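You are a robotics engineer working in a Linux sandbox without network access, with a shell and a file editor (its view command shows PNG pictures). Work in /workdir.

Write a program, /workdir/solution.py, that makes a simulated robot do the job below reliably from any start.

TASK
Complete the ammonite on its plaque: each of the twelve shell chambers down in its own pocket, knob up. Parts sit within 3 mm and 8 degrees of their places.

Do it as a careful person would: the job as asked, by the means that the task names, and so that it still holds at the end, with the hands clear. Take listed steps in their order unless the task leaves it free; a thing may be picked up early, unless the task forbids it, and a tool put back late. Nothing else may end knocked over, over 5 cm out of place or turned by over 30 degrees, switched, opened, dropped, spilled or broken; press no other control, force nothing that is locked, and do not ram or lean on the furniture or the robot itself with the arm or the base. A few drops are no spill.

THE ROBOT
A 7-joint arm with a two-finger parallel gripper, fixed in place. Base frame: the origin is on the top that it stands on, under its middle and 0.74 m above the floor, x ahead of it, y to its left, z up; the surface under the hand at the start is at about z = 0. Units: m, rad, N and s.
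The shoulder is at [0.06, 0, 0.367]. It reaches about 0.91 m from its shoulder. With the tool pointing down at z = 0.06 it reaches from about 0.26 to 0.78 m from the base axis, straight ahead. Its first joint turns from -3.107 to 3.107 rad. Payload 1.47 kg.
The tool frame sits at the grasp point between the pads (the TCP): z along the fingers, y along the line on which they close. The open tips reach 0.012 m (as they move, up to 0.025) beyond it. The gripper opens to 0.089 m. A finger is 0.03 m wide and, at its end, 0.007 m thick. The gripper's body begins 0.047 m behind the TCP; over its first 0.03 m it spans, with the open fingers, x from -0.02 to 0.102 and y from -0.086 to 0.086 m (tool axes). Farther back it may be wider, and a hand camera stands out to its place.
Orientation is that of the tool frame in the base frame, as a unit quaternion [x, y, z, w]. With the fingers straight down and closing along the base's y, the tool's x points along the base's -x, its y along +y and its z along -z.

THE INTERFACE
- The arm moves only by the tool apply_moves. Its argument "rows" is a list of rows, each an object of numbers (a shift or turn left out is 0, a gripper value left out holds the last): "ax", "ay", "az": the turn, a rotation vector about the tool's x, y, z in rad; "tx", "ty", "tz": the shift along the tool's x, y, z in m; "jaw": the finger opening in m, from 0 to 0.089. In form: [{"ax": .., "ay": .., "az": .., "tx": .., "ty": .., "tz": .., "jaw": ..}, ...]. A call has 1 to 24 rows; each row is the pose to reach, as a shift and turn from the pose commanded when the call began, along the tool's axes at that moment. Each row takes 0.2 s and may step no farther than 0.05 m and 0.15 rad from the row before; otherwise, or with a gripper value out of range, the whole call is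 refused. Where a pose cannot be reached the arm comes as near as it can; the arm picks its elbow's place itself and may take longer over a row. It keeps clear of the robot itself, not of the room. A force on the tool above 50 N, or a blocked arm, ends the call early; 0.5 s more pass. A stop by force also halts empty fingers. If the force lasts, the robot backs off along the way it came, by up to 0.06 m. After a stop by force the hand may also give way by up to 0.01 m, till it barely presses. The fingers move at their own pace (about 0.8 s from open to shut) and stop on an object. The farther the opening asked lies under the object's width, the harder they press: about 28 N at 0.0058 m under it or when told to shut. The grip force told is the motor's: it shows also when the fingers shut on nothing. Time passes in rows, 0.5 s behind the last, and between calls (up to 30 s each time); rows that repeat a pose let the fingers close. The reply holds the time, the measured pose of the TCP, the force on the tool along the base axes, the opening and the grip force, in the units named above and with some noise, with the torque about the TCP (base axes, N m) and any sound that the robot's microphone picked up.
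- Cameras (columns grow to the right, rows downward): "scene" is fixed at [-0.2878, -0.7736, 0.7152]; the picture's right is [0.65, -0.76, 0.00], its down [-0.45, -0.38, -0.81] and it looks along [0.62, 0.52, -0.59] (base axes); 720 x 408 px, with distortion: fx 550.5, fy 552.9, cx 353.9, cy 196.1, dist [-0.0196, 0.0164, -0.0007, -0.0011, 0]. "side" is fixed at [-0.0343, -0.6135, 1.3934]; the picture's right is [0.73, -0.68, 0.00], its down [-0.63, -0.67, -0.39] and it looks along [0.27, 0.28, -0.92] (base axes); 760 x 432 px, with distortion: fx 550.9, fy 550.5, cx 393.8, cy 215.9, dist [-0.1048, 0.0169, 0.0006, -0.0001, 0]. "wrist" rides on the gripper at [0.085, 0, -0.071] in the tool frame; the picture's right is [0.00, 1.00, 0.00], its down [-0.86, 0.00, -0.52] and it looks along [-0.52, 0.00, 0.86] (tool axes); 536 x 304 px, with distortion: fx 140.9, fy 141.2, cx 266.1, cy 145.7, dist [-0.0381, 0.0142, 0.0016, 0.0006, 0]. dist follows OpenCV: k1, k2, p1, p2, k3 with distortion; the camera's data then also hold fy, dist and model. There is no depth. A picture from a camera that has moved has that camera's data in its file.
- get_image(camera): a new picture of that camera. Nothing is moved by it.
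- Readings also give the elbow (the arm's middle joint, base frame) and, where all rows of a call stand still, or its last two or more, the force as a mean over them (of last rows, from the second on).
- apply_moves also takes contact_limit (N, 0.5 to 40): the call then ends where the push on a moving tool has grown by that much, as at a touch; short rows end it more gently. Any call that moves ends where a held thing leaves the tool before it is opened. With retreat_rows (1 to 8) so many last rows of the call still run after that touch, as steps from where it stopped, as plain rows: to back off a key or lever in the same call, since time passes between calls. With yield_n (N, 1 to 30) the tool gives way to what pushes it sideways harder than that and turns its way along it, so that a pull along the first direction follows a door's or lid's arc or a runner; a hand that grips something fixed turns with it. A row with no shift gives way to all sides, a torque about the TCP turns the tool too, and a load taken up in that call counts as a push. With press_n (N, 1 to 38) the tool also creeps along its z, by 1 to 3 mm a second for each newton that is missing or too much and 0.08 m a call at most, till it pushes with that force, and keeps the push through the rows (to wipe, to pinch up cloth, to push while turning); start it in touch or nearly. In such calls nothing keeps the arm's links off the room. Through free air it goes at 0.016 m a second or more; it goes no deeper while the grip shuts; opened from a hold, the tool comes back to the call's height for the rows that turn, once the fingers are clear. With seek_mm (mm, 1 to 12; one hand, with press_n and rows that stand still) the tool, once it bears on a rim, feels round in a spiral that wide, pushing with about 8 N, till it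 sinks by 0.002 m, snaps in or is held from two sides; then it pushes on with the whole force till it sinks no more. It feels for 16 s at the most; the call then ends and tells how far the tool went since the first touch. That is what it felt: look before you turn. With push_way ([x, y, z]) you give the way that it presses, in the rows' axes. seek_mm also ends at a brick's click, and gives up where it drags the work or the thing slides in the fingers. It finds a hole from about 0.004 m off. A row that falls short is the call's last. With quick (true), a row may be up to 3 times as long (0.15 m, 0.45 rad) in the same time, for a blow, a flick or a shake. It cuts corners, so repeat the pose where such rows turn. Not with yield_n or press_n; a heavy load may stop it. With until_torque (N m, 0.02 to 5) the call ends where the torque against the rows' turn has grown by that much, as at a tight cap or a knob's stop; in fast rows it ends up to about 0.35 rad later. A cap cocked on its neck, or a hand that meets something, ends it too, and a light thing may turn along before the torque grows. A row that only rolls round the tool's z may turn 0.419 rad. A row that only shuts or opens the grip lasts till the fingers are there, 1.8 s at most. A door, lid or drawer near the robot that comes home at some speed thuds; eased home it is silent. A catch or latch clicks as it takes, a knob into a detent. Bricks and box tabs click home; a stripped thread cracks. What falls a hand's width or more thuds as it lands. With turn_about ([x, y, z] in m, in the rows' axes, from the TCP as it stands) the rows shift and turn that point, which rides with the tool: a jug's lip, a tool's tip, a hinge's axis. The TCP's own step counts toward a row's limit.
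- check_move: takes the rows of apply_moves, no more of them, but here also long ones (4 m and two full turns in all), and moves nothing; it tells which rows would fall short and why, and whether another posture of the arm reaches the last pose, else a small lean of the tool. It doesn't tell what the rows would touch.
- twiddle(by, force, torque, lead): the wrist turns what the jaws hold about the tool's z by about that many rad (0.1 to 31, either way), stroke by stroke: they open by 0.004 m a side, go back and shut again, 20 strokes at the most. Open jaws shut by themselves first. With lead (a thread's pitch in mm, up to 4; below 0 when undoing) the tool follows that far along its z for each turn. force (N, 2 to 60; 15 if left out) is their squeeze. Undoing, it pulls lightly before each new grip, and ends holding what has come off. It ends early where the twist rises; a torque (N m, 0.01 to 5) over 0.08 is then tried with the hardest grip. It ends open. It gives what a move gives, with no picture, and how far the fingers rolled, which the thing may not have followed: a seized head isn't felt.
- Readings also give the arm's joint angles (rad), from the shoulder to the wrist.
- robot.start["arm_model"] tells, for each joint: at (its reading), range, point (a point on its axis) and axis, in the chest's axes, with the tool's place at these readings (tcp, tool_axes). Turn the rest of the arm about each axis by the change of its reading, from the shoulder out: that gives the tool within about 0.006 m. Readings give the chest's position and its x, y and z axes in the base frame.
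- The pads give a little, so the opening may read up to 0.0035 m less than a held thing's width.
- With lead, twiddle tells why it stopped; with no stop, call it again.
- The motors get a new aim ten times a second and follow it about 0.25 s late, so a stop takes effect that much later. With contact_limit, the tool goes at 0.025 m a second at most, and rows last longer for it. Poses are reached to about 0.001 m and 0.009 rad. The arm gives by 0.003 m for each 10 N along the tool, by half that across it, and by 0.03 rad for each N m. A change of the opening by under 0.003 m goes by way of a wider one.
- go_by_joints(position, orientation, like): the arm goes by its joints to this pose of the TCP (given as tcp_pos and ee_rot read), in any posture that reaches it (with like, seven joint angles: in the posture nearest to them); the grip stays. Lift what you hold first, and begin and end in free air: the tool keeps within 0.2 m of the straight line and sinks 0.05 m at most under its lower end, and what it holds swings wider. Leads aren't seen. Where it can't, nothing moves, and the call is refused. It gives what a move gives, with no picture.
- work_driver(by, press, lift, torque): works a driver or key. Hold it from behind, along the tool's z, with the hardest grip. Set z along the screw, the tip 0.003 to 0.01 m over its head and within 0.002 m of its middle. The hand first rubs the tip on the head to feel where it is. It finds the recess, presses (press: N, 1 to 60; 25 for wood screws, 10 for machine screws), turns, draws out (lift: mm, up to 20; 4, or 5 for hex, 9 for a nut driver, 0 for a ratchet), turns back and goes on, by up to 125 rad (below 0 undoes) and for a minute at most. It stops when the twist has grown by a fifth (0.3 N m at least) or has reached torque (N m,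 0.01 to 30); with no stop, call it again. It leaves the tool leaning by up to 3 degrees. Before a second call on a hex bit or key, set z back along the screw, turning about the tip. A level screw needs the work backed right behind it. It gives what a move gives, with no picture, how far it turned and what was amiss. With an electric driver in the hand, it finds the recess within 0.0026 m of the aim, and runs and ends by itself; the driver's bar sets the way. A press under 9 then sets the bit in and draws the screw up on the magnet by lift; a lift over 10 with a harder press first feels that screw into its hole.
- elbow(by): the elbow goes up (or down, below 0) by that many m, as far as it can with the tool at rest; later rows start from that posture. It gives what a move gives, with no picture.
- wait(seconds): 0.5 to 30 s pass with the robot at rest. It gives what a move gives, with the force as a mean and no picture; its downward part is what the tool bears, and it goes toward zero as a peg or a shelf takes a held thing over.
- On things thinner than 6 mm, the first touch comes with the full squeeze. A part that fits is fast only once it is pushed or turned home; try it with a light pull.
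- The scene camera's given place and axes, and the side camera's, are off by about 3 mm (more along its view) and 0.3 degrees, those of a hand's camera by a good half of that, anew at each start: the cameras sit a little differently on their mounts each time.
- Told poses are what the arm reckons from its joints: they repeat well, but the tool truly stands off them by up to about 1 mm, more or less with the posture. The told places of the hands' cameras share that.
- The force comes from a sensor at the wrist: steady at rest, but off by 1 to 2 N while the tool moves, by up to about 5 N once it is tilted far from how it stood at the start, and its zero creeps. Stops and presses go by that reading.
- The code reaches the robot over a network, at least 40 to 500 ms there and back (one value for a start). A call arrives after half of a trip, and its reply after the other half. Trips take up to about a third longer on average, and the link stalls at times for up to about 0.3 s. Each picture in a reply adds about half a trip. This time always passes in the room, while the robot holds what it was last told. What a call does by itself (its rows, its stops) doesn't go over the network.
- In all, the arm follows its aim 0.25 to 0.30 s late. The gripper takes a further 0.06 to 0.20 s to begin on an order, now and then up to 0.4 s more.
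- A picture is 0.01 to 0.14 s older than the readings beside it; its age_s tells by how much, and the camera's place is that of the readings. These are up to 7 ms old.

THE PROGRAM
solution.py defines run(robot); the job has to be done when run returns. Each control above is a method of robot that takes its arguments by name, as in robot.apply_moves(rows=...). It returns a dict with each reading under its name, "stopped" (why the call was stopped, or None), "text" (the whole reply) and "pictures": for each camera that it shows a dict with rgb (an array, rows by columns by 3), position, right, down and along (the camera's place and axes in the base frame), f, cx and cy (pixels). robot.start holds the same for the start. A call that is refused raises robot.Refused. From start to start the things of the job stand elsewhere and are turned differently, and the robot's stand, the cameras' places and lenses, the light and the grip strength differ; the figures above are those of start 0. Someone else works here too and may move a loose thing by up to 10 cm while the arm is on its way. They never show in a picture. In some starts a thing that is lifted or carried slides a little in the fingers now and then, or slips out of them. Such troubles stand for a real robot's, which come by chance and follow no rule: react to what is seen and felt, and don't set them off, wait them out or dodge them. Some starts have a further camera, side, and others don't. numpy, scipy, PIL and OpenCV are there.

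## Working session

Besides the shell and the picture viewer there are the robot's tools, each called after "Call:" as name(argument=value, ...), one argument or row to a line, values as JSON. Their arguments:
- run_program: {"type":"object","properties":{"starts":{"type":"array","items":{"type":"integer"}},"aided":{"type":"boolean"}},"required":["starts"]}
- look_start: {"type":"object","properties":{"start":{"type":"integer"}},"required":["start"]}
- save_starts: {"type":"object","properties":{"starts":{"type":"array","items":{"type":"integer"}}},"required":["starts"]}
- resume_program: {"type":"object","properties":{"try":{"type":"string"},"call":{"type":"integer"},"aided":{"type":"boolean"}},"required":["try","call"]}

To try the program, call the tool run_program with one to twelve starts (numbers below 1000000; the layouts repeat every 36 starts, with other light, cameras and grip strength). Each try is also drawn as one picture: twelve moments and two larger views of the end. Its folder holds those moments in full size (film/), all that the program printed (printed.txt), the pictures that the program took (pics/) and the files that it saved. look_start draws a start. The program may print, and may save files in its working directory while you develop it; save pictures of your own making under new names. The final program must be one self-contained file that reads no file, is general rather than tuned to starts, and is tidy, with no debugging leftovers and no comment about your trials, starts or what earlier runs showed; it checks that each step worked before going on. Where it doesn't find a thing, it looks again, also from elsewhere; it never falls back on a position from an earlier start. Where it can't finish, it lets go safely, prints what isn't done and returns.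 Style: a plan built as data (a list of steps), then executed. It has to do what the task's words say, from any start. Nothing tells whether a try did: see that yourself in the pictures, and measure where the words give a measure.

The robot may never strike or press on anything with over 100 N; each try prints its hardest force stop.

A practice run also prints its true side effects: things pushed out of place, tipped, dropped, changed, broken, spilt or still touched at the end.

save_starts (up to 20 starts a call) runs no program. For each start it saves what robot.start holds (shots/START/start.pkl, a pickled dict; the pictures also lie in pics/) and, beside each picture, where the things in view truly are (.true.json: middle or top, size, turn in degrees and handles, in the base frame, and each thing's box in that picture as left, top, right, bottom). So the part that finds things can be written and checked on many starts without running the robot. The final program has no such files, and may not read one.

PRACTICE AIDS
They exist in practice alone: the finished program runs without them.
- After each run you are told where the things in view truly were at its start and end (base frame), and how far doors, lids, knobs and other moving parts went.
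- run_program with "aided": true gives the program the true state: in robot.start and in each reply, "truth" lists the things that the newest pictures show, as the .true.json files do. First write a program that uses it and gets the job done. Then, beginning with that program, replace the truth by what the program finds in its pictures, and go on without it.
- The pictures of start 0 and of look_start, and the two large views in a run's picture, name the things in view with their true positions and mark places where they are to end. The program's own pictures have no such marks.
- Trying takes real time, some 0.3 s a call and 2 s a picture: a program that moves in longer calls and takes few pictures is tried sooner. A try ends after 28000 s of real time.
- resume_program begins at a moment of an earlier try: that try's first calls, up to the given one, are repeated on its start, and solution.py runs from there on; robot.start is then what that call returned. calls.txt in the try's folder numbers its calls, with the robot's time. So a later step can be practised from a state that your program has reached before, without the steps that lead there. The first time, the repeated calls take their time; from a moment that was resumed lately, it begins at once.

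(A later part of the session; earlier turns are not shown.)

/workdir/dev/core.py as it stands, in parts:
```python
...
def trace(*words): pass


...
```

Call:
run_program(
  starts=[39,40,43,44,46,55,59,64,61,54],
  aided=true,
)

```text
start 39: the program ran to its end; ended at 2734 s after 1089 calls; force stops 0; side effects: none; picture: runs/011_start39/film.png
truly, at the start (base frame, m): shell chamber middle [0.505, -0.392, 0.008], turned -94.0 degrees; shell chamber middle [0.243, 0.187, 0.024], turned -20.0 degrees; shell chamber middle [0.481, -0.108, 0.019], turned 104.0 degrees; shell chamber middle [0.168, -0.603, 0.019], turned 46.0 degrees; shell chamber middle [0.182, 0.105, 0.024], turned 150.0 degrees; shell chamber middle [0.481, -0.291, 0.02], turned -126.0 degrees; shell chamber middle [0.374, 0.047, 0.024], turned 79.0 degrees; shell chamber middle [0.267, -0.547, 0.024], turned 175.0 degrees; shell chamber middle [0.186, -0.004, 0.024], turned -175.0 degrees; shell chamber middle [0.441, -0.537, 0.024], turned -116.0 degrees; shell chamber middle [0.171, -0.417, 0.024], turned -1.0 degrees; shell chamber middle [0.482, 0.009, 0.021], turned 154.0 degrees; ammonite plaque middle [0.285, -0.2, 0.02], turned -90.0 degrees; fossil project board middle [0.295, -0.2, 0.005], turned -90.0 degrees
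truly, at the end (base frame, m): shell chamber middle [0.198, -0.402, 0.024], turned -67.0 degrees; shell chamber middle [0.243, 0.187, 0.024], turned -20.0 degrees; shell chamber middle [0.242, -0.181, 0.038], turned -89.0 degrees; shell chamber middle [0.224, -0.195, 0.038], turned -92.0 degrees; shell chamber middle [0.217, -0.225, 0.038], turned -90.0 degrees; shell chamber middle [0.222, -0.258, 0.038], turned -89.0 degrees; shell chamber middle [0.243, -0.278, 0.038], turned -91.0 degrees; shell chamber middle [0.286, -0.283, 0.038], turned -90.0 degrees; shell chamber middle [0.322, -0.272, 0.038], turned -90.0 degrees; shell chamber middle [0.342, -0.238, 0.038], turned -90.0 degrees; shell chamber middle [0.342, -0.185, 0.038], turned -90.0 degrees; shell chamber middle [0.322, -0.146, 0.038], turned -90.0 degrees; ammonite plaque middle [0.285, -0.2, 0.02], turned -90.0 degrees; fossil project board middle [0.295, -0.2, 0.005], turned -90.0 degrees
Could not set chamber 2: it would not go in.
Could not set chamber 2 after all: the hand cannot get at its knob.
Not done: chambers [2] are not in their pockets.

start 40: the program ran to its end; ended at 3144 s after 1429 calls; force stops 0; side effects: none; picture: runs/011_start40/film.png
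truly, at the start (base frame, m): shell chamber middle [0.5, -0.346, 0.009], turned 86.0 degrees; shell chamber middle [0.457, 0.175, 0.024], turned -102.0 degrees; shell chamber middle [0.483, 0.089, 0.015], turned 155.0 degrees; shell chamber middle [0.356, -0.484, 0.024], turned -89.0 degrees; shell chamber middle [0.402, 0.042, 0.024], turned 72.0 degrees; shell chamber middle [0.376, -0.342, 0.024], turned 122.0 degrees; shell chamber middle [0.301, 0.218, 0.024], turned -77.0 degrees; shell chamber middle [0.299, -0.4, 0.024], turned 134.0 degrees; shell chamber middle [0.186, 0.046, 0.024], turned -175.0 degrees; shell chamber middle [0.495, -0.246, 0.015], turned -121.0 degrees; shell chamber middle [0.435, -0.488, 0.024], turned 56.0 degrees; shell chamber middle [0.29, 0.05, 0.024], turned -110.0 degrees; ammonite plaque middle [0.285, -0.15, 0.02], turned -90.0 degrees; fossil project board middle [0.295, -0.15, 0.005], turned -90.0 degrees; orange t-shirt middle [0.36, 0.373, 0.022], its own corners (two of the hem, then the upper outer ends) [[0.336, 0.424, 0.003], [0.366, 0.369, 0.002], [0.298, 0.341, 0.001], [0.475, 0.417, 0.002]], the middle of its top edge [0.395, 0.328, 0.002], 22% lying open
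truly, at the end (base frame, m): shell chamber middle [0.294, -0.138, 0.038], turned -89.0 degrees; shell chamber middle [0.273, -0.129, 0.038], turned -90.0 degrees; shell chamber middle [0.224, -0.145, 0.038], turned -88.0 degrees; shell chamber middle [0.216, -0.175, 0.038], turned -90.0 degrees; shell chamber middle [0.301, -0.325, 0.018], turned -167.0 degrees; shell chamber middle [0.198, -0.41, 0.024], turned 75.0 degrees; shell chamber middle [0.286, -0.233, 0.038], turned -90.0 degrees; shell chamber middle [0.323, -0.221, 0.038], turned -90.0 degrees; shell chamber middle [0.495, -0.246, 0.015], turned -121.0 degrees; shell chamber middle [0.342, -0.135, 0.038], turned -90.0 degrees; shell chamber middle [0.322, -0.097, 0.038], turned -91.0 degrees; ammonite plaque middle [0.285, -0.15, 0.02], turned -90.0 degrees; fossil project board middle [0.295, -0.15, 0.005], turned -90.0 degrees
Could not set chamber 6: it would not go in.
Could not set chamber 7: it would not go in.
Could not set chamber 10: the hand cannot get at its knob.
Could not set chamber 7 after all: it would not go in.
Could not set chamber 10 after all: the hand cannot get at its knob.
Not done: chambers [7, 10] are not in their pockets.

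start 43: the program ran to its end; ended at 644 s after 397 calls; force stops 0; side effects: none; picture: runs/011_start43/film.png
truly, at the start (base frame, m): shell chamber middle [0.166, -0.666, 0.011], turned -155.0 degrees; shell chamber middle [0.368, 0.027, 0.024], turned 105.0 degrees; shell chamber middle [0.428, -0.041, 0.024], turned -105.0 degrees; shell chamber middle [0.077, -0.348, 0.015], turned -111.0 degrees; shell chamber middle [0.254, 0.117, 0.024], turned -153.0 degrees; shell chamber middle [0.533, -0.288, 0.015], turned -94.0 degrees; shell chamber middle [0.408, 0.113, 0.024], turned -154.0 degrees; shell chamber middle [0.023, -0.47, 0.015], turned 29.0 degrees; shell chamber middle [0.186, -0.054, 0.024], turned -175.0 degrees; shell chamber middle [0.335, -0.422, 0.024], turned 80.0 degrees; shell chamber middle [0.491, -0.55, 0.019], turned 162.0 degrees; shell chamber middle [0.489, -0.147, 0.019], turned -64.0 degrees; ammonite plaque middle [0.285, -0.25, 0.02], turned -90.0 degrees; fossil project board middle [0.295, -0.25, 0.005], turned -90.0 degrees
truly, at the end (base frame, m): shell chamber middle [0.294, -0.238, 0.038], turned -88.0 degrees; shell chamber middle [0.272, -0.23, 0.038], turned -89.0 degrees; shell chamber middle [0.244, -0.231, 0.038], turned -91.0 degrees; shell chamber middle [0.224, -0.245, 0.038], turned -89.0 degrees; shell chamber middle [0.216, -0.276, 0.038], turned -89.0 degrees; shell chamber middle [0.222, -0.309, 0.038], turned -90.0 degrees; shell chamber middle [0.243, -0.329, 0.038], turned -89.0 degrees; shell chamber middle [0.286, -0.334, 0.038], turned -90.0 degrees; shell chamber middle [0.322, -0.321, 0.038], turned -90.0 degrees; shell chamber middle [0.342, -0.289, 0.038],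 turned -90.0 degrees; shell chamber middle [0.342, -0.235, 0.038], turned -90.0 degrees; shell chamber middle [0.322, -0.196, 0.038], turned -90.0 degrees; ammonite plaque middle [0.285, -0.25, 0.02], turned -90.0 degrees; fossil project board middle [0.295, -0.25, 0.005], turned -90.0 degrees
All twelve chambers are in their pockets.

start 44: the program ran to its end; ended at 506 s after 312 calls; force stops 0; side effects: none; picture: runs/011_start44/film.png
truly, at the start (base frame, m): shell chamber middle [0.399, -0.679, 0.024], turned -145.0 degrees; shell chamber middle [0.228, 0.125, 0.009], turned -17.0 degrees; shell chamber middle [0.462, -0.156, 0.024], turned -20.0 degrees; shell chamber middle [-0.004, -0.475, 0.015], turned -111.0 degrees; shell chamber middle [0.284, 0.0, 0.024], turned 98.0 degrees; shell chamber middle [0.263, -0.472, 0.024], turned -121.0 degrees; shell chamber middle [0.428, 0.014, 0.024], turned -9.0 degrees; shell chamber middle [0.173, -0.542, 0.024], turned 14.0 degrees; shell chamber middle [0.307, 0.063, 0.024], turned -90.0 degrees; shell chamber middle [0.463, -0.375, 0.024], turned 29.0 degrees; shell chamber middle [0.373, -0.53, 0.024], turned -168.0 degrees; shell chamber middle [0.295, -0.109, 0.024], turned -159.0 degrees
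truly, at the end (base frame, m): shell chamber middle [0.293, -0.288, 0.038], turned -88.0 degrees; shell chamber middle [0.228, 0.125, 0.009], turned -17.0 degrees; shell chamber middle [0.244, -0.281, 0.038], turned -89.0 degrees; shell chamber middle [0.223, -0.295, 0.038], turned -90.0 degrees; shell chamber middle [0.216, -0.326, 0.038], turned -90.0 degrees; shell chamber middle [0.222, -0.359, 0.038], turned -90.0 degrees; shell chamber middle [0.244, -0.379, 0.038], turned -90.0 degrees; shell chamber middle [0.286, -0.384, 0.038], turned -90.0 degrees; shell chamber middle [0.322, -0.372, 0.038], turned -89.0 degrees; shell chamber middle [0.341, -0.338, 0.038], turned -90.0 degrees; shell chamber middle [0.342, -0.284, 0.038], turned -90.0 degrees; shell chamber middle [0.321, -0.247, 0.038], turned -91.0 degrees; ammonite plaque middle [0.285, -0.3, 0.02], turned -90.0 degrees; fossil project board middle [0.295, -0.3, 0.005], turned -90.0 degrees
Could not set chamber 2: the hand cannot get at its knob.
Could not set chamber 2 after all: the hand cannot get at its knob.
Not done: chambers [2] are not in their pockets.

start 46: the program ran to its end; ended at 6127 s after 2524 calls; force stops 0; side effects: none; picture: runs/011_start46/film.png
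truly, at the start (base frame, m): shell chamber middle [0.215, -0.654, 0.024], turned 27.0 degrees; shell chamber middle [0.381, 0.006, 0.024], turned -150.0 degrees; shell chamber middle [0.501, -0.237, 0.011], turned 25.0 degrees; shell chamber middle [0.459, -0.446, 0.024], turned -167.0 degrees; shell chamber middle [0.315, -0.149, 0.024], turned 80.0 degrees; shell chamber middle [0.448, -0.557, 0.024], turned -158.0 degrees; shell chamber middle [0.452, -0.14, 0.024], turned -40.0 degrees; shell chamber middle [0.143, -0.637, 0.024], turned 142.0 degrees; shell chamber middle [0.23, -0.134, 0.024], turned 51.0 degrees; shell chamber middle [0.292, -0.55, 0.024], turned 60.0 degrees; shell chamber middle [0.214, -0.742, 0.024], turned 70.0 degrees; shell chamber middle [0.266, 0.012, 0.024], turned -8.0 degrees; ammonite plaque middle [0.285, -0.35, 0.02], turned -90.0 degrees; fossil project board middle [0.295, -0.35, 0.005], turned -90.0 degrees
truly, at the end (base frame, m): shell chamber middle [0.196, -0.555, 0.024], turned 109.0 degrees; shell chamber middle [0.273, -0.33, 0.038], turned -90.0 degrees; shell chamber middle [0.501, -0.237, 0.011], turned 25.0 degrees; shell chamber middle [0.224, -0.345, 0.038], turned -90.0 degrees; shell chamber middle [0.389, -0.143, 0.024], turned 11.0 degrees; shell chamber middle [0.222, -0.408, 0.038], turned -90.0 degrees; shell chamber middle [0.243, -0.428, 0.038], turned -90.0 degrees; shell chamber middle [0.356, -0.434, 0.045], turned 147.0 degrees; shell chamber middle [0.322, -0.422, 0.038], turned -91.0 degrees; shell chamber middle [0.342, -0.388, 0.038], turned -90.0 degrees; shell chamber middle [0.342, -0.335, 0.038], turned -90.0 degrees; shell chamber middle [0.322, -0.296, 0.038], turned -90.0 degrees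; ammonite plaque middle [0.285, -0.35, 0.02], turned -90.0 degrees; fossil project board middle [0.295, -0.35, 0.005], turned -90.0 degrees
Could not find the chambers: chambers [3] are not to be found.
Could not set chamber 2: it would not go in.
Could not set chamber 3: chambers [3] are not to be found.
Could not set chamber 1 after all: it would not go in.
Could not set chamber 3 after all: the hand cannot get at its knob.
Not done: chambers [1, 3] are not in their pockets.

start 55: the program ran to its end; ended at 1559 s after 812 calls; force stops 0; side effects: none; picture: runs/011_start55/film.png
truly, at the start (base frame, m): shell chamber middle [0.095, -0.34, 0.011], turned 50.0 degrees; shell chamber middle [0.375, 0.134, 0.024], turned 133.0 degrees; shell chamber middle [0.343, 0.084, 0.024], turned -178.0 degrees; shell chamber middle [0.224, -0.506, 0.024], turned 97.0 degrees; shell chamber middle [0.24, 0.053, 0.024], turned -3.0 degrees; shell chamber middle [0.114, -0.465, 0.021], turned 43.0 degrees; shell chamber middle [0.48, -0.137, 0.02], turned 89.0 degrees; shell chamber middle [0.115, -0.571, 0.021], turned 90.0 degrees; shell chamber middle [0.305, -0.068, 0.024], turned -79.0 degrees; shell chamber middle [0.336, -0.654, 0.021], turned 20.0 degrees; shell chamber middle [0.446, -0.59, 0.024], turned -108.0 degrees; shell chamber middle [0.497, 0.001, 0.018], turned -120.0 degrees; ammonite plaque middle [0.285, -0.25, 0.02], turned -90.0 degrees; fossil project board middle [0.295, -0.25, 0.005], turned -90.0 degrees
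truly, at the end (base frame, m): shell chamber middle [0.294, -0.238, 0.038], turned -89.0 degrees; shell chamber middle [0.273, -0.229, 0.038], turned -89.0 degrees; shell chamber middle [0.244, -0.231, 0.038], turned -89.0 degrees; shell chamber middle [0.224, -0.245, 0.038], turned -91.0 degrees; shell chamber middle [0.217, -0.276, 0.038], turned -89.0 degrees; shell chamber middle [0.223, -0.309, 0.038], turned -91.0 degrees; shell chamber middle [0.244, -0.329, 0.038], turned -90.0 degrees; shell chamber middle [0.286, -0.334, 0.038], turned -91.0 degrees; shell chamber middle [0.322, -0.322, 0.038], turned -90.0 degrees; shell chamber middle [0.342, -0.289, 0.038], turned -89.0 degrees; shell chamber middle [0.342, -0.235, 0.038], turned -90.0 degrees; shell chamber middle [0.322, -0.196, 0.038], turned -89.0 degrees; ammonite plaque middle [0.285, -0.25, 0.02], turned -90.0 degrees; fossil project board middle [0.295, -0.25, 0.005], turned -90.0 degrees
All twelve chambers are in their pockets.

start 59: the program ran to its end; ended at 2852 s after 1057 calls; force stops 0; side effects: none; picture: runs/011_start59/film.png
truly, at the start (base frame, m): shell chamber middle [0.466, -0.39, 0.024], turned -171.0 degrees; shell chamber middle [0.485, -0.178, 0.015], turned -130.0 degrees; shell chamber middle [0.443, 0.049, 0.024], turned -136.0 degrees; shell chamber middle [0.5, -0.315, 0.013], turned 94.0 degrees; shell chamber middle [0.374, 0.025, 0.024], turned 105.0 degrees; shell chamber middle [0.543, -0.252, 0.015], turned 33.0 degrees; shell chamber middle [0.452, -0.094, 0.024], turned 12.0 degrees; shell chamber middle [0.203, -0.61, 0.024], turned -9.0 degrees; shell chamber middle [0.186, -0.054, 0.024], turned -175.0 degrees; shell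 chamber middle [0.417, -0.466, 0.024], turned 48.0 degrees; shell chamber middle [0.421, -0.573, 0.024], turned 50.0 degrees; shell chamber middle [0.337, 0.118, 0.024], turned -89.0 degrees; ammonite plaque middle [0.285, -0.25, 0.02], turned -90.0 degrees; fossil project board middle [0.295, -0.25, 0.005], turned -90.0 degrees
truly, at the end (base frame, m): shell chamber middle [0.294, -0.239, 0.038], turned -89.0 degrees; shell chamber middle [0.485, -0.178, 0.015], turned -130.0 degrees; shell chamber middle [0.243, -0.231, 0.038], turned -88.0 degrees; shell chamber middle [0.224, -0.245, 0.038], turned -90.0 degrees; shell chamber middle [0.217, -0.276, 0.038], turned -90.0 degrees; shell chamber middle [0.222, -0.309, 0.038], turned -90.0 degrees; shell chamber middle [0.244, -0.329, 0.038], turned -90.0 degrees; shell chamber middle [0.286, -0.333, 0.038], turned -90.0 degrees; shell chamber middle [0.322, -0.322, 0.037], turned -90.0 degrees; shell chamber middle [0.342, -0.288, 0.037], turned -90.0 degrees; shell chamber middle [0.417, -0.401, 0.031], turned 164.0 degrees; shell chamber middle [0.322, -0.196, 0.038], turned -90.0 degrees; ammonite plaque middle [0.285, -0.25, 0.02], turned -90.0 degrees; fossil project board middle [0.295, -0.25, 0.005], turned -90.0 degrees
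Could not set chamber 2: it would not go in.
Could not set chamber 11: the hand cannot get at its knob.
Could not set chamber 2 after all: it would not go in.
Could not set chamber 11 after all: the hand cannot get at its knob.
Not done: chambers [2, 11] are not in their pockets.

start 64: the program ran to its end; ended at 4135 s after 1695 calls; force stops 0; side effects: none; picture: runs/011_start64/film.png
truly, at the start (base frame, m): shell chamber middle [0.729, 0.255, 0.024], turned -116.0 degrees; shell chamber middle [-0.07, 0.242, 0.013], turned 76.0 degrees; shell chamber middle [0.416, 0.442, 0.024], turned -99.0 degrees; shell chamber middle [0.563, 0.478, 0.019], turned -20.0 degrees; shell chamber middle [0.158, 0.275, 0.024], turned 60.0 degrees; shell chamber middle [0.571, 0.362, 0.024], turned 98.0 degrees; shell chamber middle [0.111, 0.423, 0.024], turned 43.0 degrees; shell chamber middle [0.755, 0.335, 0.02], turned -159.0 degrees; shell chamber middle [0.424, 0.066, 0.015], turned 23.0 degrees; shell chamber middle [0.583, 0.138, 0.024], turned -1.0 degrees; shell chamber middle [0.666, 0.265, 0.024], turned 87.0 degrees; shell chamber middle [0.019, 0.312, 0.024], turned -82.0 degrees; orange t-shirt middle [-0.173, 0.36, 0.022], its own corners (two of the hem, then the upper outer ends) [[-0.223, 0.337, 0.003], [-0.169, 0.366, 0.002], [-0.141, 0.298, 0.001], [-0.217, 0.475, 0.002]], the middle of its top edge [-0.128, 0.395, 0.002], 22% lying open; ammonite plaque middle [0.35, 0.285, 0.02], turned 0.0 degrees; fossil project board middle [0.35, 0.295, 0.005], turned 0.0 degrees
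truly, at the end (base frame, m): shell chamber middle [0.339, 0.294, 0.038], turned 0.0 degrees; shell chamber middle [-0.07, 0.242, 0.013], turned 76.0 degrees; shell chamber middle [0.148, 0.393, 0.024], turned -53.0 degrees; shell chamber middle [0.345, 0.223, 0.038], turned 1.0 degrees; shell chamber middle [0.376, 0.217, 0.038], turned 0.0 degrees; shell chamber middle [0.571, 0.362, 0.024], turned 98.0 degrees; shell chamber middle [0.429, 0.244, 0.038], turned 0.0 degrees; shell chamber middle [0.434, 0.286, 0.038], turned -1.0 degrees; shell chamber middle [0.422, 0.322, 0.038], turned -1.0 degrees; shell chamber middle [0.388, 0.342, 0.038], turned 0.0 degrees; shell chamber middle [0.335, 0.341, 0.038], turned 0.0 degrees; shell chamber middle [0.296, 0.321, 0.038], turned 0.0 degrees; ammonite plaque middle [0.35, 0.285, 0.02], turned 0.0 degrees; fossil project board middle [0.35, 0.295, 0.005], turned 0.0 degrees
REFUSED go_by_joints it found no way there; nothing moved
REFUSED go_by_joints it found no way there; nothing moved
Could not set chamber 2: the hand cannot get at its knob.
Could not set chamber 6: it would not go in.
Could not set chamber 2 after all: the hand cannot get at its knob.
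Could not set chamber 6 after all: it would not go in.
Not done: chambers [2, 6] are not in their pockets.

start 61: the program ran to its end; ended at 1363 s after 870 calls; force stops 0; side effects: none; picture: runs/011_start61/film.png
truly, at the start (base frame, m): shell chamber middle [0.193, -0.306, 0.024], turned -89.0 degrees; shell chamber middle [0.607, -0.455, 0.024], turned -175.0 degrees; shell chamber middle [0.698, -0.462, 0.024], turned -79.0 degrees; shell chamber middle [0.265, -0.461, 0.024], turned -18.0 degrees; shell chamber middle [0.754, -0.182, 0.024], turned 60.0 degrees; shell chamber middle [0.066, -0.385, 0.024], turned 98.0 degrees; shell chamber middle [0.682, -0.32, 0.024], turned 1.0 degrees; shell chamber middle [0.103, -0.283, 0.024], turned -7.0 degrees; shell chamber middle [0.633, -0.228, 0.024], turned 41.0 degrees; shell chamber middle [0.258, -0.31, 0.024], turned -30.0 degrees; shell chamber middle [0.402, -0.472, 0.022], turned -16.0 degrees; shell chamber middle [0.798, -0.29, 0.024], turned 40.0 degrees
truly, at the end (base frame, m): shell chamber middle [0.381, -0.371, 0.033], turned 28.0 degrees; shell chamber middle [0.471, -0.272, 0.038], turned 178.0 degrees; shell chamber middle [0.469, -0.244, 0.038], turned -180.0 degrees; shell chamber middle [0.455, -0.224, 0.038], turned -180.0 degrees; shell chamber middle [0.754, -0.182, 0.024], turned 60.0 degrees; shell chamber middle [0.392, -0.222, 0.038], turned -179.0 degrees; shell chamber middle [0.372, -0.243, 0.038], turned 180.0 degrees; shell chamber middle [0.367, -0.285, 0.038], turned -180.0 degrees; shell chamber middle [0.379, -0.323, 0.038], turned -180.0 degrees; shell chamber middle [0.412, -0.341, 0.038], turned -180.0 degrees; shell chamber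 middle [0.466, -0.342, 0.038], turned -179.0 degrees; shell chamber middle [0.798, -0.29, 0.024], turned 40.0 degrees; ammonite plaque middle [0.45, -0.285, 0.02], turned -180.0 degrees; fossil project board middle [0.45, -0.295, 0.005], turned -180.0 degrees
Could not set chamber 1: the hand cannot get at its knob.
Could not set chamber 5: the hand cannot get at its knob.
Could not set chamber 12: the hand cannot get at its knob.
Could not set chamber 1 after all: the hand cannot get at its knob.
Could not set chamber 5 after all: the hand cannot get at its knob.
Could not set chamber 12 after all: the hand cannot get at its knob.
Not done: chambers [1, 5, 12] are not in their pockets.

start 54: the program ran to its end; ended at 2087 s after 925 calls; force stops 0; side effects: none; picture: runs/011_start54/film.png
truly, at the start (base frame, m): shell chamber middle [0.174, -0.684, 0.024], turned -95.0 degrees; shell chamber middle [0.451, -0.235, 0.024], turned -86.0 degrees; shell chamber middle [0.215, 0.076, 0.024], turned -112.0 degrees; shell chamber middle [0.115, -0.444, 0.021], turned 130.0 degrees; shell chamber middle [0.365, 0.018, 0.024], turned 143.0 degrees; shell chamber middle [0.289, -0.673, 0.024], turned 162.0 degrees; shell chamber middle [0.501, -0.017, 0.015], turned -108.0 degrees; shell chamber middle [0.485, -0.604, 0.018], turned -131.0 degrees; shell chamber middle [0.313, -0.064, 0.024], turned 74.0 degrees; shell chamber middle [0.259, -0.533, 0.024], turned 82.0 degrees; shell chamber middle [0.143, -0.53, 0.024], turned 43.0 degrees; shell chamber middle [0.407, -0.066, 0.024], turned -8.0 degrees; ammonite plaque middle [0.285, -0.3, 0.02], turned -90.0 degrees; fossil project board middle [0.295, -0.3, 0.005], turned -90.0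 degrees
truly, at the end (base frame, m): shell chamber middle [0.394, -0.101, 0.024], turned 44.0 degrees; shell chamber middle [0.272, -0.28, 0.038], turned -90.0 degrees; shell chamber middle [0.243, -0.281, 0.038], turned -90.0 degrees; shell chamber middle [0.223, -0.294, 0.038], turned -90.0 degrees; shell chamber middle [0.216, -0.326, 0.038], turned -90.0 degrees; shell chamber middle [0.222, -0.359, 0.038], turned -90.0 degrees; shell chamber middle [0.243, -0.379, 0.038], turned -90.0 degrees; shell chamber middle [0.286, -0.383, 0.038], turned -90.0 degrees; shell chamber middle [0.321, -0.372, 0.038], turned -90.0 degrees; shell chamber middle [0.342, -0.338, 0.038], turned -90.0 degrees; shell chamber middle [0.342, -0.284, 0.038], turned -90.0 degrees; shell chamber middle [0.321, -0.246, 0.038], turned -90.0 degrees; ammonite plaque middle [0.285, -0.3, 0.02], turned -90.0 degrees; fossil project board middle [0.295, -0.3, 0.005], turned -90.0 degrees
Could not set chamber 1: it would not go in.
Could not set chamber 2: it would not go in.
All twelve chambers are in their pockets.
```

```bash
cd /workdir; for d in runs/011_*; do echo $d $(stat -c %y $d/printed.txt | cut -c12-19) slips $(grep -c SLIPPED $d/trace.txt) grips $(grep -c GRIP $d/trace.txt) insp $(grep -c " inspect" $d/trace.txt) $(tail -1 $d/trace.txt); done; grep -h STOPPED runs/011_*/trace.txt | sed 's/^\[[0-9]*\] *//; s/row [0-9]*/row N/; s/\[.*//' | sort | uniq -c; grep -h "check:" runs/011_*/trace.txt | sed 's/^\[[0-9]*\] *//; s/[0-9.]\+/N/g' | cut -c1-150 | sort | uniq -c | sort -rn | head -8
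```

```text
runs/011_start39 14:40:44 slips 1 grips 34 insp 96 [1089] calls 1090 cpu 1400
runs/011_start40 14:47:00 slips 1 grips 45 insp 97 [1429] calls 1430 cpu 1434
runs/011_start43 13:21:24 slips 0 grips 16 insp 20 [397] calls 398 cpu 94
runs/011_start44 13:19:18 slips 0 grips 11 insp 15 [312] calls 313 cpu 73
runs/011_start46 16:08:09 slips 4 grips 41 insp 290 [2524] calls 2525 cpu 3436
runs/011_start54 14:21:58 slips 0 grips 36 insp 90 [925] calls 926 cpu 1062
runs/011_start55 14:02:20 slips 0 grips 22 insp 48 [812] calls 813 cpu 666
runs/011_start59 14:45:15 slips 2 grips 34 insp 126 [1057] calls 1058 cpu 1777
runs/011_start61 13:42:43 slips 2 grips 18 insp 30 [870] calls 871 cpu 269
runs/011_start64 15:08:00 slips 2 grips 39 insp 150 [1695] calls 1696 cpu 2075
      4 STOPPED: stopped in row N: the arm was blocked (arm near the robot's body); the commanded pose is now the measured one 
     12 STOPPED: stopped in row N: the held thing left the tool; the commanded pose is now the measured one 
     13 check: would fall short: row N, N, N, N, N (row N: the arm is stretched; short by N m and N rad; another posture of the arm reaches the last pose)
     13 check: would fall short: row N, N, N, N (row N: the arm is stretched; short by N m and N rad; another posture of the arm reaches the last pose)
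      8 check: would fall short: row N, N, N (row N: the arm is stretched; short by N m and N rad; another posture of the arm reaches the last pose)
      7 check: would fall short: row N, N, N, N, N, N (row N: the arm is stretched; short by N m and N rad; another posture of the arm reaches the las
      5 check: would fall short: row N, N, N, N, N, N, N, N, N (row N: joint N at its end (N is at the shoulder); short by N m and N rad; another posture of 
      4 check: would fall short: row N, N, N, N, N, N, N, N (row N: the arm is stretched; short by N m and N rad; another posture of the arm reaches
      4 check: would fall short: row N, N, N, N, N, N (row N: joint N at its end (N is at the shoulder); short by N m and N rad; another posture of th
      4 check: would fall short: row N, N (row N: the arm is stretched; short by N m and N rad; another posture of the arm reaches the last pose)
```

```bash
cd /workdir; cat > dev/tr.sh <<'E'
#!/bin/bash
# condensed trace: tr.sh run from to
awk -v a=${2:-0} -v b=${3:-99999} '{n=substr($1,2,length($1)-2)+0; if(n>=a&&n<=b) print}' /workdir/runs/$1/trace.txt | grep -v "check:" | sed 's/  */ /g; s/\[ /[/g; s/ \]/]/g; s/(\([0-9.-]*\))/\1/g; s/\(\.[0-9]\)[0-9]\([] ]\)/\1\2/g' | cut -c1-${W:-130}
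E
chmod +x dev/tr.sh; sed -i 's/; s\/\\(\\.\[0-9\]\\)\[0-9\]\\(\[\] \]\\)\/\\1\\2\/g//' dev/tr.sh; dev/tr.sh 011_start54 0 330 | grep -v " gripped\| aside\| down" | head -120
```

```text
[10] plaque 0.6428471803665161 0.9623026236402134 [284.78 -299.72 0.] [0.35 2.19 3.12 0.59 -0.73 -0.03]
[42] inspect [0.44 -0.23] 2 [(1, 0.29, 129), (1, 0.28, 125), (5, 0.27, 126)]
[49] inspect [0.4 -0.06] 2 [(11, 0.79, 1), (9, 0.37, 2), (7, 0.37, 7)]
[49] found 11 [409.1 -66.84 9.] -8 1
[56] inspect [0.32 -0.07] 2 [(8, 0.84, 1), (4, 0.4, 4), (8, 0.38, 2)]
[56] found 8 [316.14 -64.85 9.] 74 1
[63] inspect [0.37 0.02] 2 [(4, 0.83, 1), (0, 0.6, 4), (2, 0.56, 4)]
[63] found 4 [367.07 17.44 9.] 144 1
[69] inspect [0.5 -0.02] 2 [(6, 0.7, 0), (6, 0.7, 0), (6, 0.7, 0)]
[69] found 6 [500.92 -17.66 0.] -108 0
[75] inspect [0.22 0.07] 2 [(2, 0.81, 1), (1, 0.65, 5), (1, 0.58, 3)]
[75] found 2 [217.66 75.73 9.] -112 1
[82] inspect [0.15 -0.52] 2 [(10, 0.75, 1), (9, 0.43, 5), (6, 0.39, 2)]
[82] found 10 [144.88 -521.26 9.] 43 1
[88] inspect [0.26 -0.53] 2 [(9, 0.76, 1), (9, 0.36, 1), (9, 0.35, 3)]
[88] found 9 [256.23 -533.35 9.] 82 1
[94] inspect [0.29 -0.67] 2 [(5, 0.88, 1), (5, 0.55, 2), (5, 0.52, 4)]
[94] found 5 [292.51 -671.58 9.] 162 1
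[100] inspect [0.48 -0.61] 2 [(7, 0.86, 15), (3, 0.49, 7), (7, 0.49, 5)]
[100] found 7 [474.72 -601.4 5.88] -132 15
[107] inspect [0.32 0.18] 2 [(6, 0.31, 139), (6, 0.28, 128), (6, 0.26, 121)]
[114] inspect [0.17 -0.68] 2 [(0, 0.72, 1), (0, 0.46, 2), (0, 0.45, 3)]
[114] found 0 [172.65 -685. 9.] -95 1
[120] inspect [0.11 -0.44] 2 [(3, 0.69, 21), (3, 0.61, 26), (3, 0.49, 3)]
[120] found 3 [118.54 -442.79 6.61] 133 21
[127] inspect [-0.06 -0.13] 2 [(5, 0.38, 130), (5, 0.3, 123), (5, 0.28, 137)]
[130] inspect [-0.06 -0.13] 3 [(5, 0.31, 129), (5, 0.28, 136), (1, 0.24, 117)]
[137] inspect [0.37 0.14] 2 [(10, 0.4, 156), (4, 0.38, 131), (8, 0.38, 146)]
[140] inspect [0.37 0.14] 3 [(4, 0.33, 131), (0, 0.33, 14), (10, 0.32, 144)]
[150] inspect [0.16 0.01] 2 [(1, 0.46, 32), (5, 0.41, 32), (9, 0.37, 32)]
[153] inspect [0.16 0.01] 3 [(9, 0.21, 28), (5, 0.21, 21), (9, 0.21, 32)]
[159] inspect [0.15 0.04] 2 [(5, 0.3, 28), (9, 0.29, 29), (5, 0.28, 29)]
[169] about None [(0.71, array([0.29, -0.29])), (0.69, array([0.29, -0.34])), (0.68, array([0.3 , -0.31]))]
[175] inspect [0.29 -0.29] 2 [(1, 0.66, 6), (1, 0.61, 12), (1, 0.58, 117)]
[178] inspect [0.29 -0.29] 3 [(1, 0.59, 5), (1, 0.58, 12), (1, 0.58, 16)]
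[181] inspect [0.29 -0.29] 4 [(1, 0.6, 15), (1, 0.58, 11), (1, 0.57, 2)]
[185] inspect [0.29 -0.29] 5 [(1, 0.58, 12), (1, 0.57, 4), (1, 0.55, 10)]
[185] found 1 [289.44 -289.1 27.58] -122 12
[188] GRIP 0 slant 0 [8. 0. 36.88] cost 0.05 inf [0.7 -1.4 0.09 -0. 0.01 0.97]
[189] before grip [0.79] [65] 0.67 [-0.01 -0.69 0.02 0.3 -1.05 8.9]
[204] inspect [0.4 -0.5] 2 [(0, 0.71, 1), (0, 0.47, 6), (1, 0.45, 4)]
[204] found 0 [395.11 -498.09 9.] 51 1
[206] GRIP 0 slant 0 [8. 0. 36.88] cost 0.09 inf [0.6 -0.99 0.09 0. -0. 4.5]
[207] before grip [0.61] [66] 0.34 [0.04 -0.56 -0. 0.59 0.99 -8.68]
[221] inspect [0.4 -0.5] 2 [(2, 0.54, 2), (2, 0.53, 2), (2, 0.48, 6)]
[224] inspect [0.4 -0.5] 3 [(0, 0.66, 1), (2, 0.49, 2), (0, 0.47, 1)]
[224] found 0 [395.42 -498.45 9.] -32 1
[227] GRIP 0 slant 0 [8. 0. 36.88] cost 0.00 inf [0.6 -0.99 0.09 0. -0. 4.97]
[228] before grip [0.7] [68] 0.73 [-0.08 -0.17 0. 0.73 0.78 -2.37]
[242] inspect [0.4 -0.5] 2 [(0, 0.93, 0), (0, 0.64, 2), (2, 0.6, 2)]
[242] found 0 [396.51 -499.73 9.] -138 0
[245] GRIP 0 slant 0 [8. 0. 36.88] cost 0.27 inf [0.6 -0.97 0.09 0. -0. 2.05]
[246] before grip [0.94] [60] 0.97 [-0.58 -0.25 -0.08 1.42 -0.5 -8.58]
[260] inspect [0.4 -0.5] 2 [(0, 0.72, 1), (2, 0.49, 5), (2, 0.47, 2)]
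[260] found 0 [396.47 -499.6 9.] -80 1
[262] GRIP 0 slant 0 [8. 0. 36.88] cost 0.22 inf [0.61 -0.99 0.09 0. 0. 5.36]
[263] before grip [0.71] [59] 0.62 [-0.75 -0.01 0.03 0.55 0.81 4.43]
[277] inspect [0.4 -0.5] 2 [(0, 0.86, 0), (0, 0.74, 6), (0, 0.65, 5)]
[277] found 0 [395.42 -499.07 9.] 150 0
[279] GRIP 0 slant 0 [8. 0. 36.88] cost 0.54 inf [0.6 -0.99 0.09 -0. -0. 3.96]
[280] before grip [0.68] [67] 0.75 [-1.02 -0.81 -0.01 -0.52 0.84 2.51]
[294] inspect [0.4 -0.5] 2 [(0, 0.65, 2), (0, 0.62, 4), (0, 0.6, 2)]
[294] found 0 [394.97 -500.61 9.] 97 2
[296] GRIP 0 slant 0 [8. 0. 36.88] cost 0.65 inf [0.6 -0.99 0.09 0. -0. 4.61]
[297] before grip [0.48] [66] 0.56 [-0.33 0.28 0.01 -0.49 0.41 -36.31]
[311] inspect [0.4 -0.5] 2 [(0, 0.92, 1), (2, 0.63, 4), (1, 0.51, 5)]
[311] found 0 [396.14 -498.55 9.] 14 1
[313] GRIP 0 slant 0 [8. 0. 36.88] cost 1.07 inf [0.6 -0.96 0.09 0. -0. 1.9]
[314] before grip [0.94] [64] 0.9 [-0.08 -0.4 -0.06 1.07 -1.02 0.83]
[328] inspect [0.39 -0.5] 2 [(0, 0.68, 1), (0, 0.56, 4), (0, 0.51, 4)]
[328] found 0 [394.58 -498.98 9.] 77 1
[330] GRIP 0 slant 0 [8. 0. 36.88] cost 0.98 inf [0.6 -0.97 0.09 0.01 -0.01 1.27]
```

```bash
cd /workdir; ls; wc -l src/*; ls runs; cat dev/mk.sh; cat dev/rec.py; cat dev/tr.sh
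```

```text
dev
pics
runs
shots
solution.py
src
start0
view
   87 src/a_head.py
  157 src/b_shapes.py
  202 src/c_view.py
   58 src/d_plaque.py
  308 src/e_room.py
   54 src/f_spots.py
  155 src/g_search.py
  120 src/h_grips.py
  357 src/i_job.py
 1498 total
003_start0
004_start0
005_start20
005_start28
005_start3
005_start5
006_start4
007_start10
007_start19
007_start23
007_start25
007_start28
007_start3
007_start31
007_start7
007_start8
008_start18
008_start25
009_start0
010_start0
011_start39
011_start40
011_start43
011_start44
011_start46
011_start54
011_start55
011_start59
011_start61
011_start64
#!/bin/bash
# builds dev/core.py from src; with an argument, appends that file and writes solution.py
cd /workdir; cat src/*.py > dev/core.py
if [ -n "$1" ]; then if [ "$1" = final ]; then cp dev/core.py solution.py; else cat dev/core.py "$@" > solution.py; fi; fi


import pickle as _pickle, traceback as _tb, time as _time
np.set_printoptions(linewidth=200, suppress=True, precision=2)
class _Rec:
    def __init__(s, r):
        s._r = r; s.start = r.start; s.Refused = r.Refused; s.log = [('start', {}, r.start)]; s.truth = r.start.get('truth')
    def __getattr__(s, name):
        def call(**kw):
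            try: out = getattr(s._r, name)(**kw)
            except s.Refused as e:
                s.log.append((name, kw, str(e))); print('REFUSED', name, e); raise
            s.log.append((name, kw, out))
            if out.get('truth'): s.truth = out['truth']
            if name == 'check_move' and 'every row is in reach' not in out['text']: trace('  check:', out['text'][:150].replace('\n', ' '))
            if name != 'check_move' and out.get('stopped') and 'as much as was asked' not in out['stopped']: trace('  STOPPED:', out['stopped'], out['wrist_force'], out['gripper_width'])
            return out
        return call
_run = run
_T = []
def trace(*w): _T.append('[%d] ' % (len(_R.log) - 1) + ' '.join(map(str, w)).replace('np.float64', ''))
def run(robot):
    global _R
    _R = r = _Rec(robot); t = _time.process_time()
    try: _run(r)
    except Exception: print(_tb.format_exc())
    finally:
        trace('calls', len(r.log), 'cpu %.0f' % (_time.process_time() - t))
        open('trace.txt', 'w').write('\n'.join(_T) + '\n')
        _pickle.dump(r.log, open('log.pkl', 'wb'))
#!/bin/bash
# condensed trace: tr.sh run from to
awk -v a=${2:-0} -v b=${3:-99999} '{n=substr($1,2,length($1)-2)+0; if(n>=a&&n<=b) print}' /workdir/runs/$1/trace.txt | grep -v "check:" | sed 's/  */ /g; s/\[ /[/g; s/ \]/]/g; s/(\([0-9.-]*\))/\1/g' | cut -c1-${W:-130}
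```

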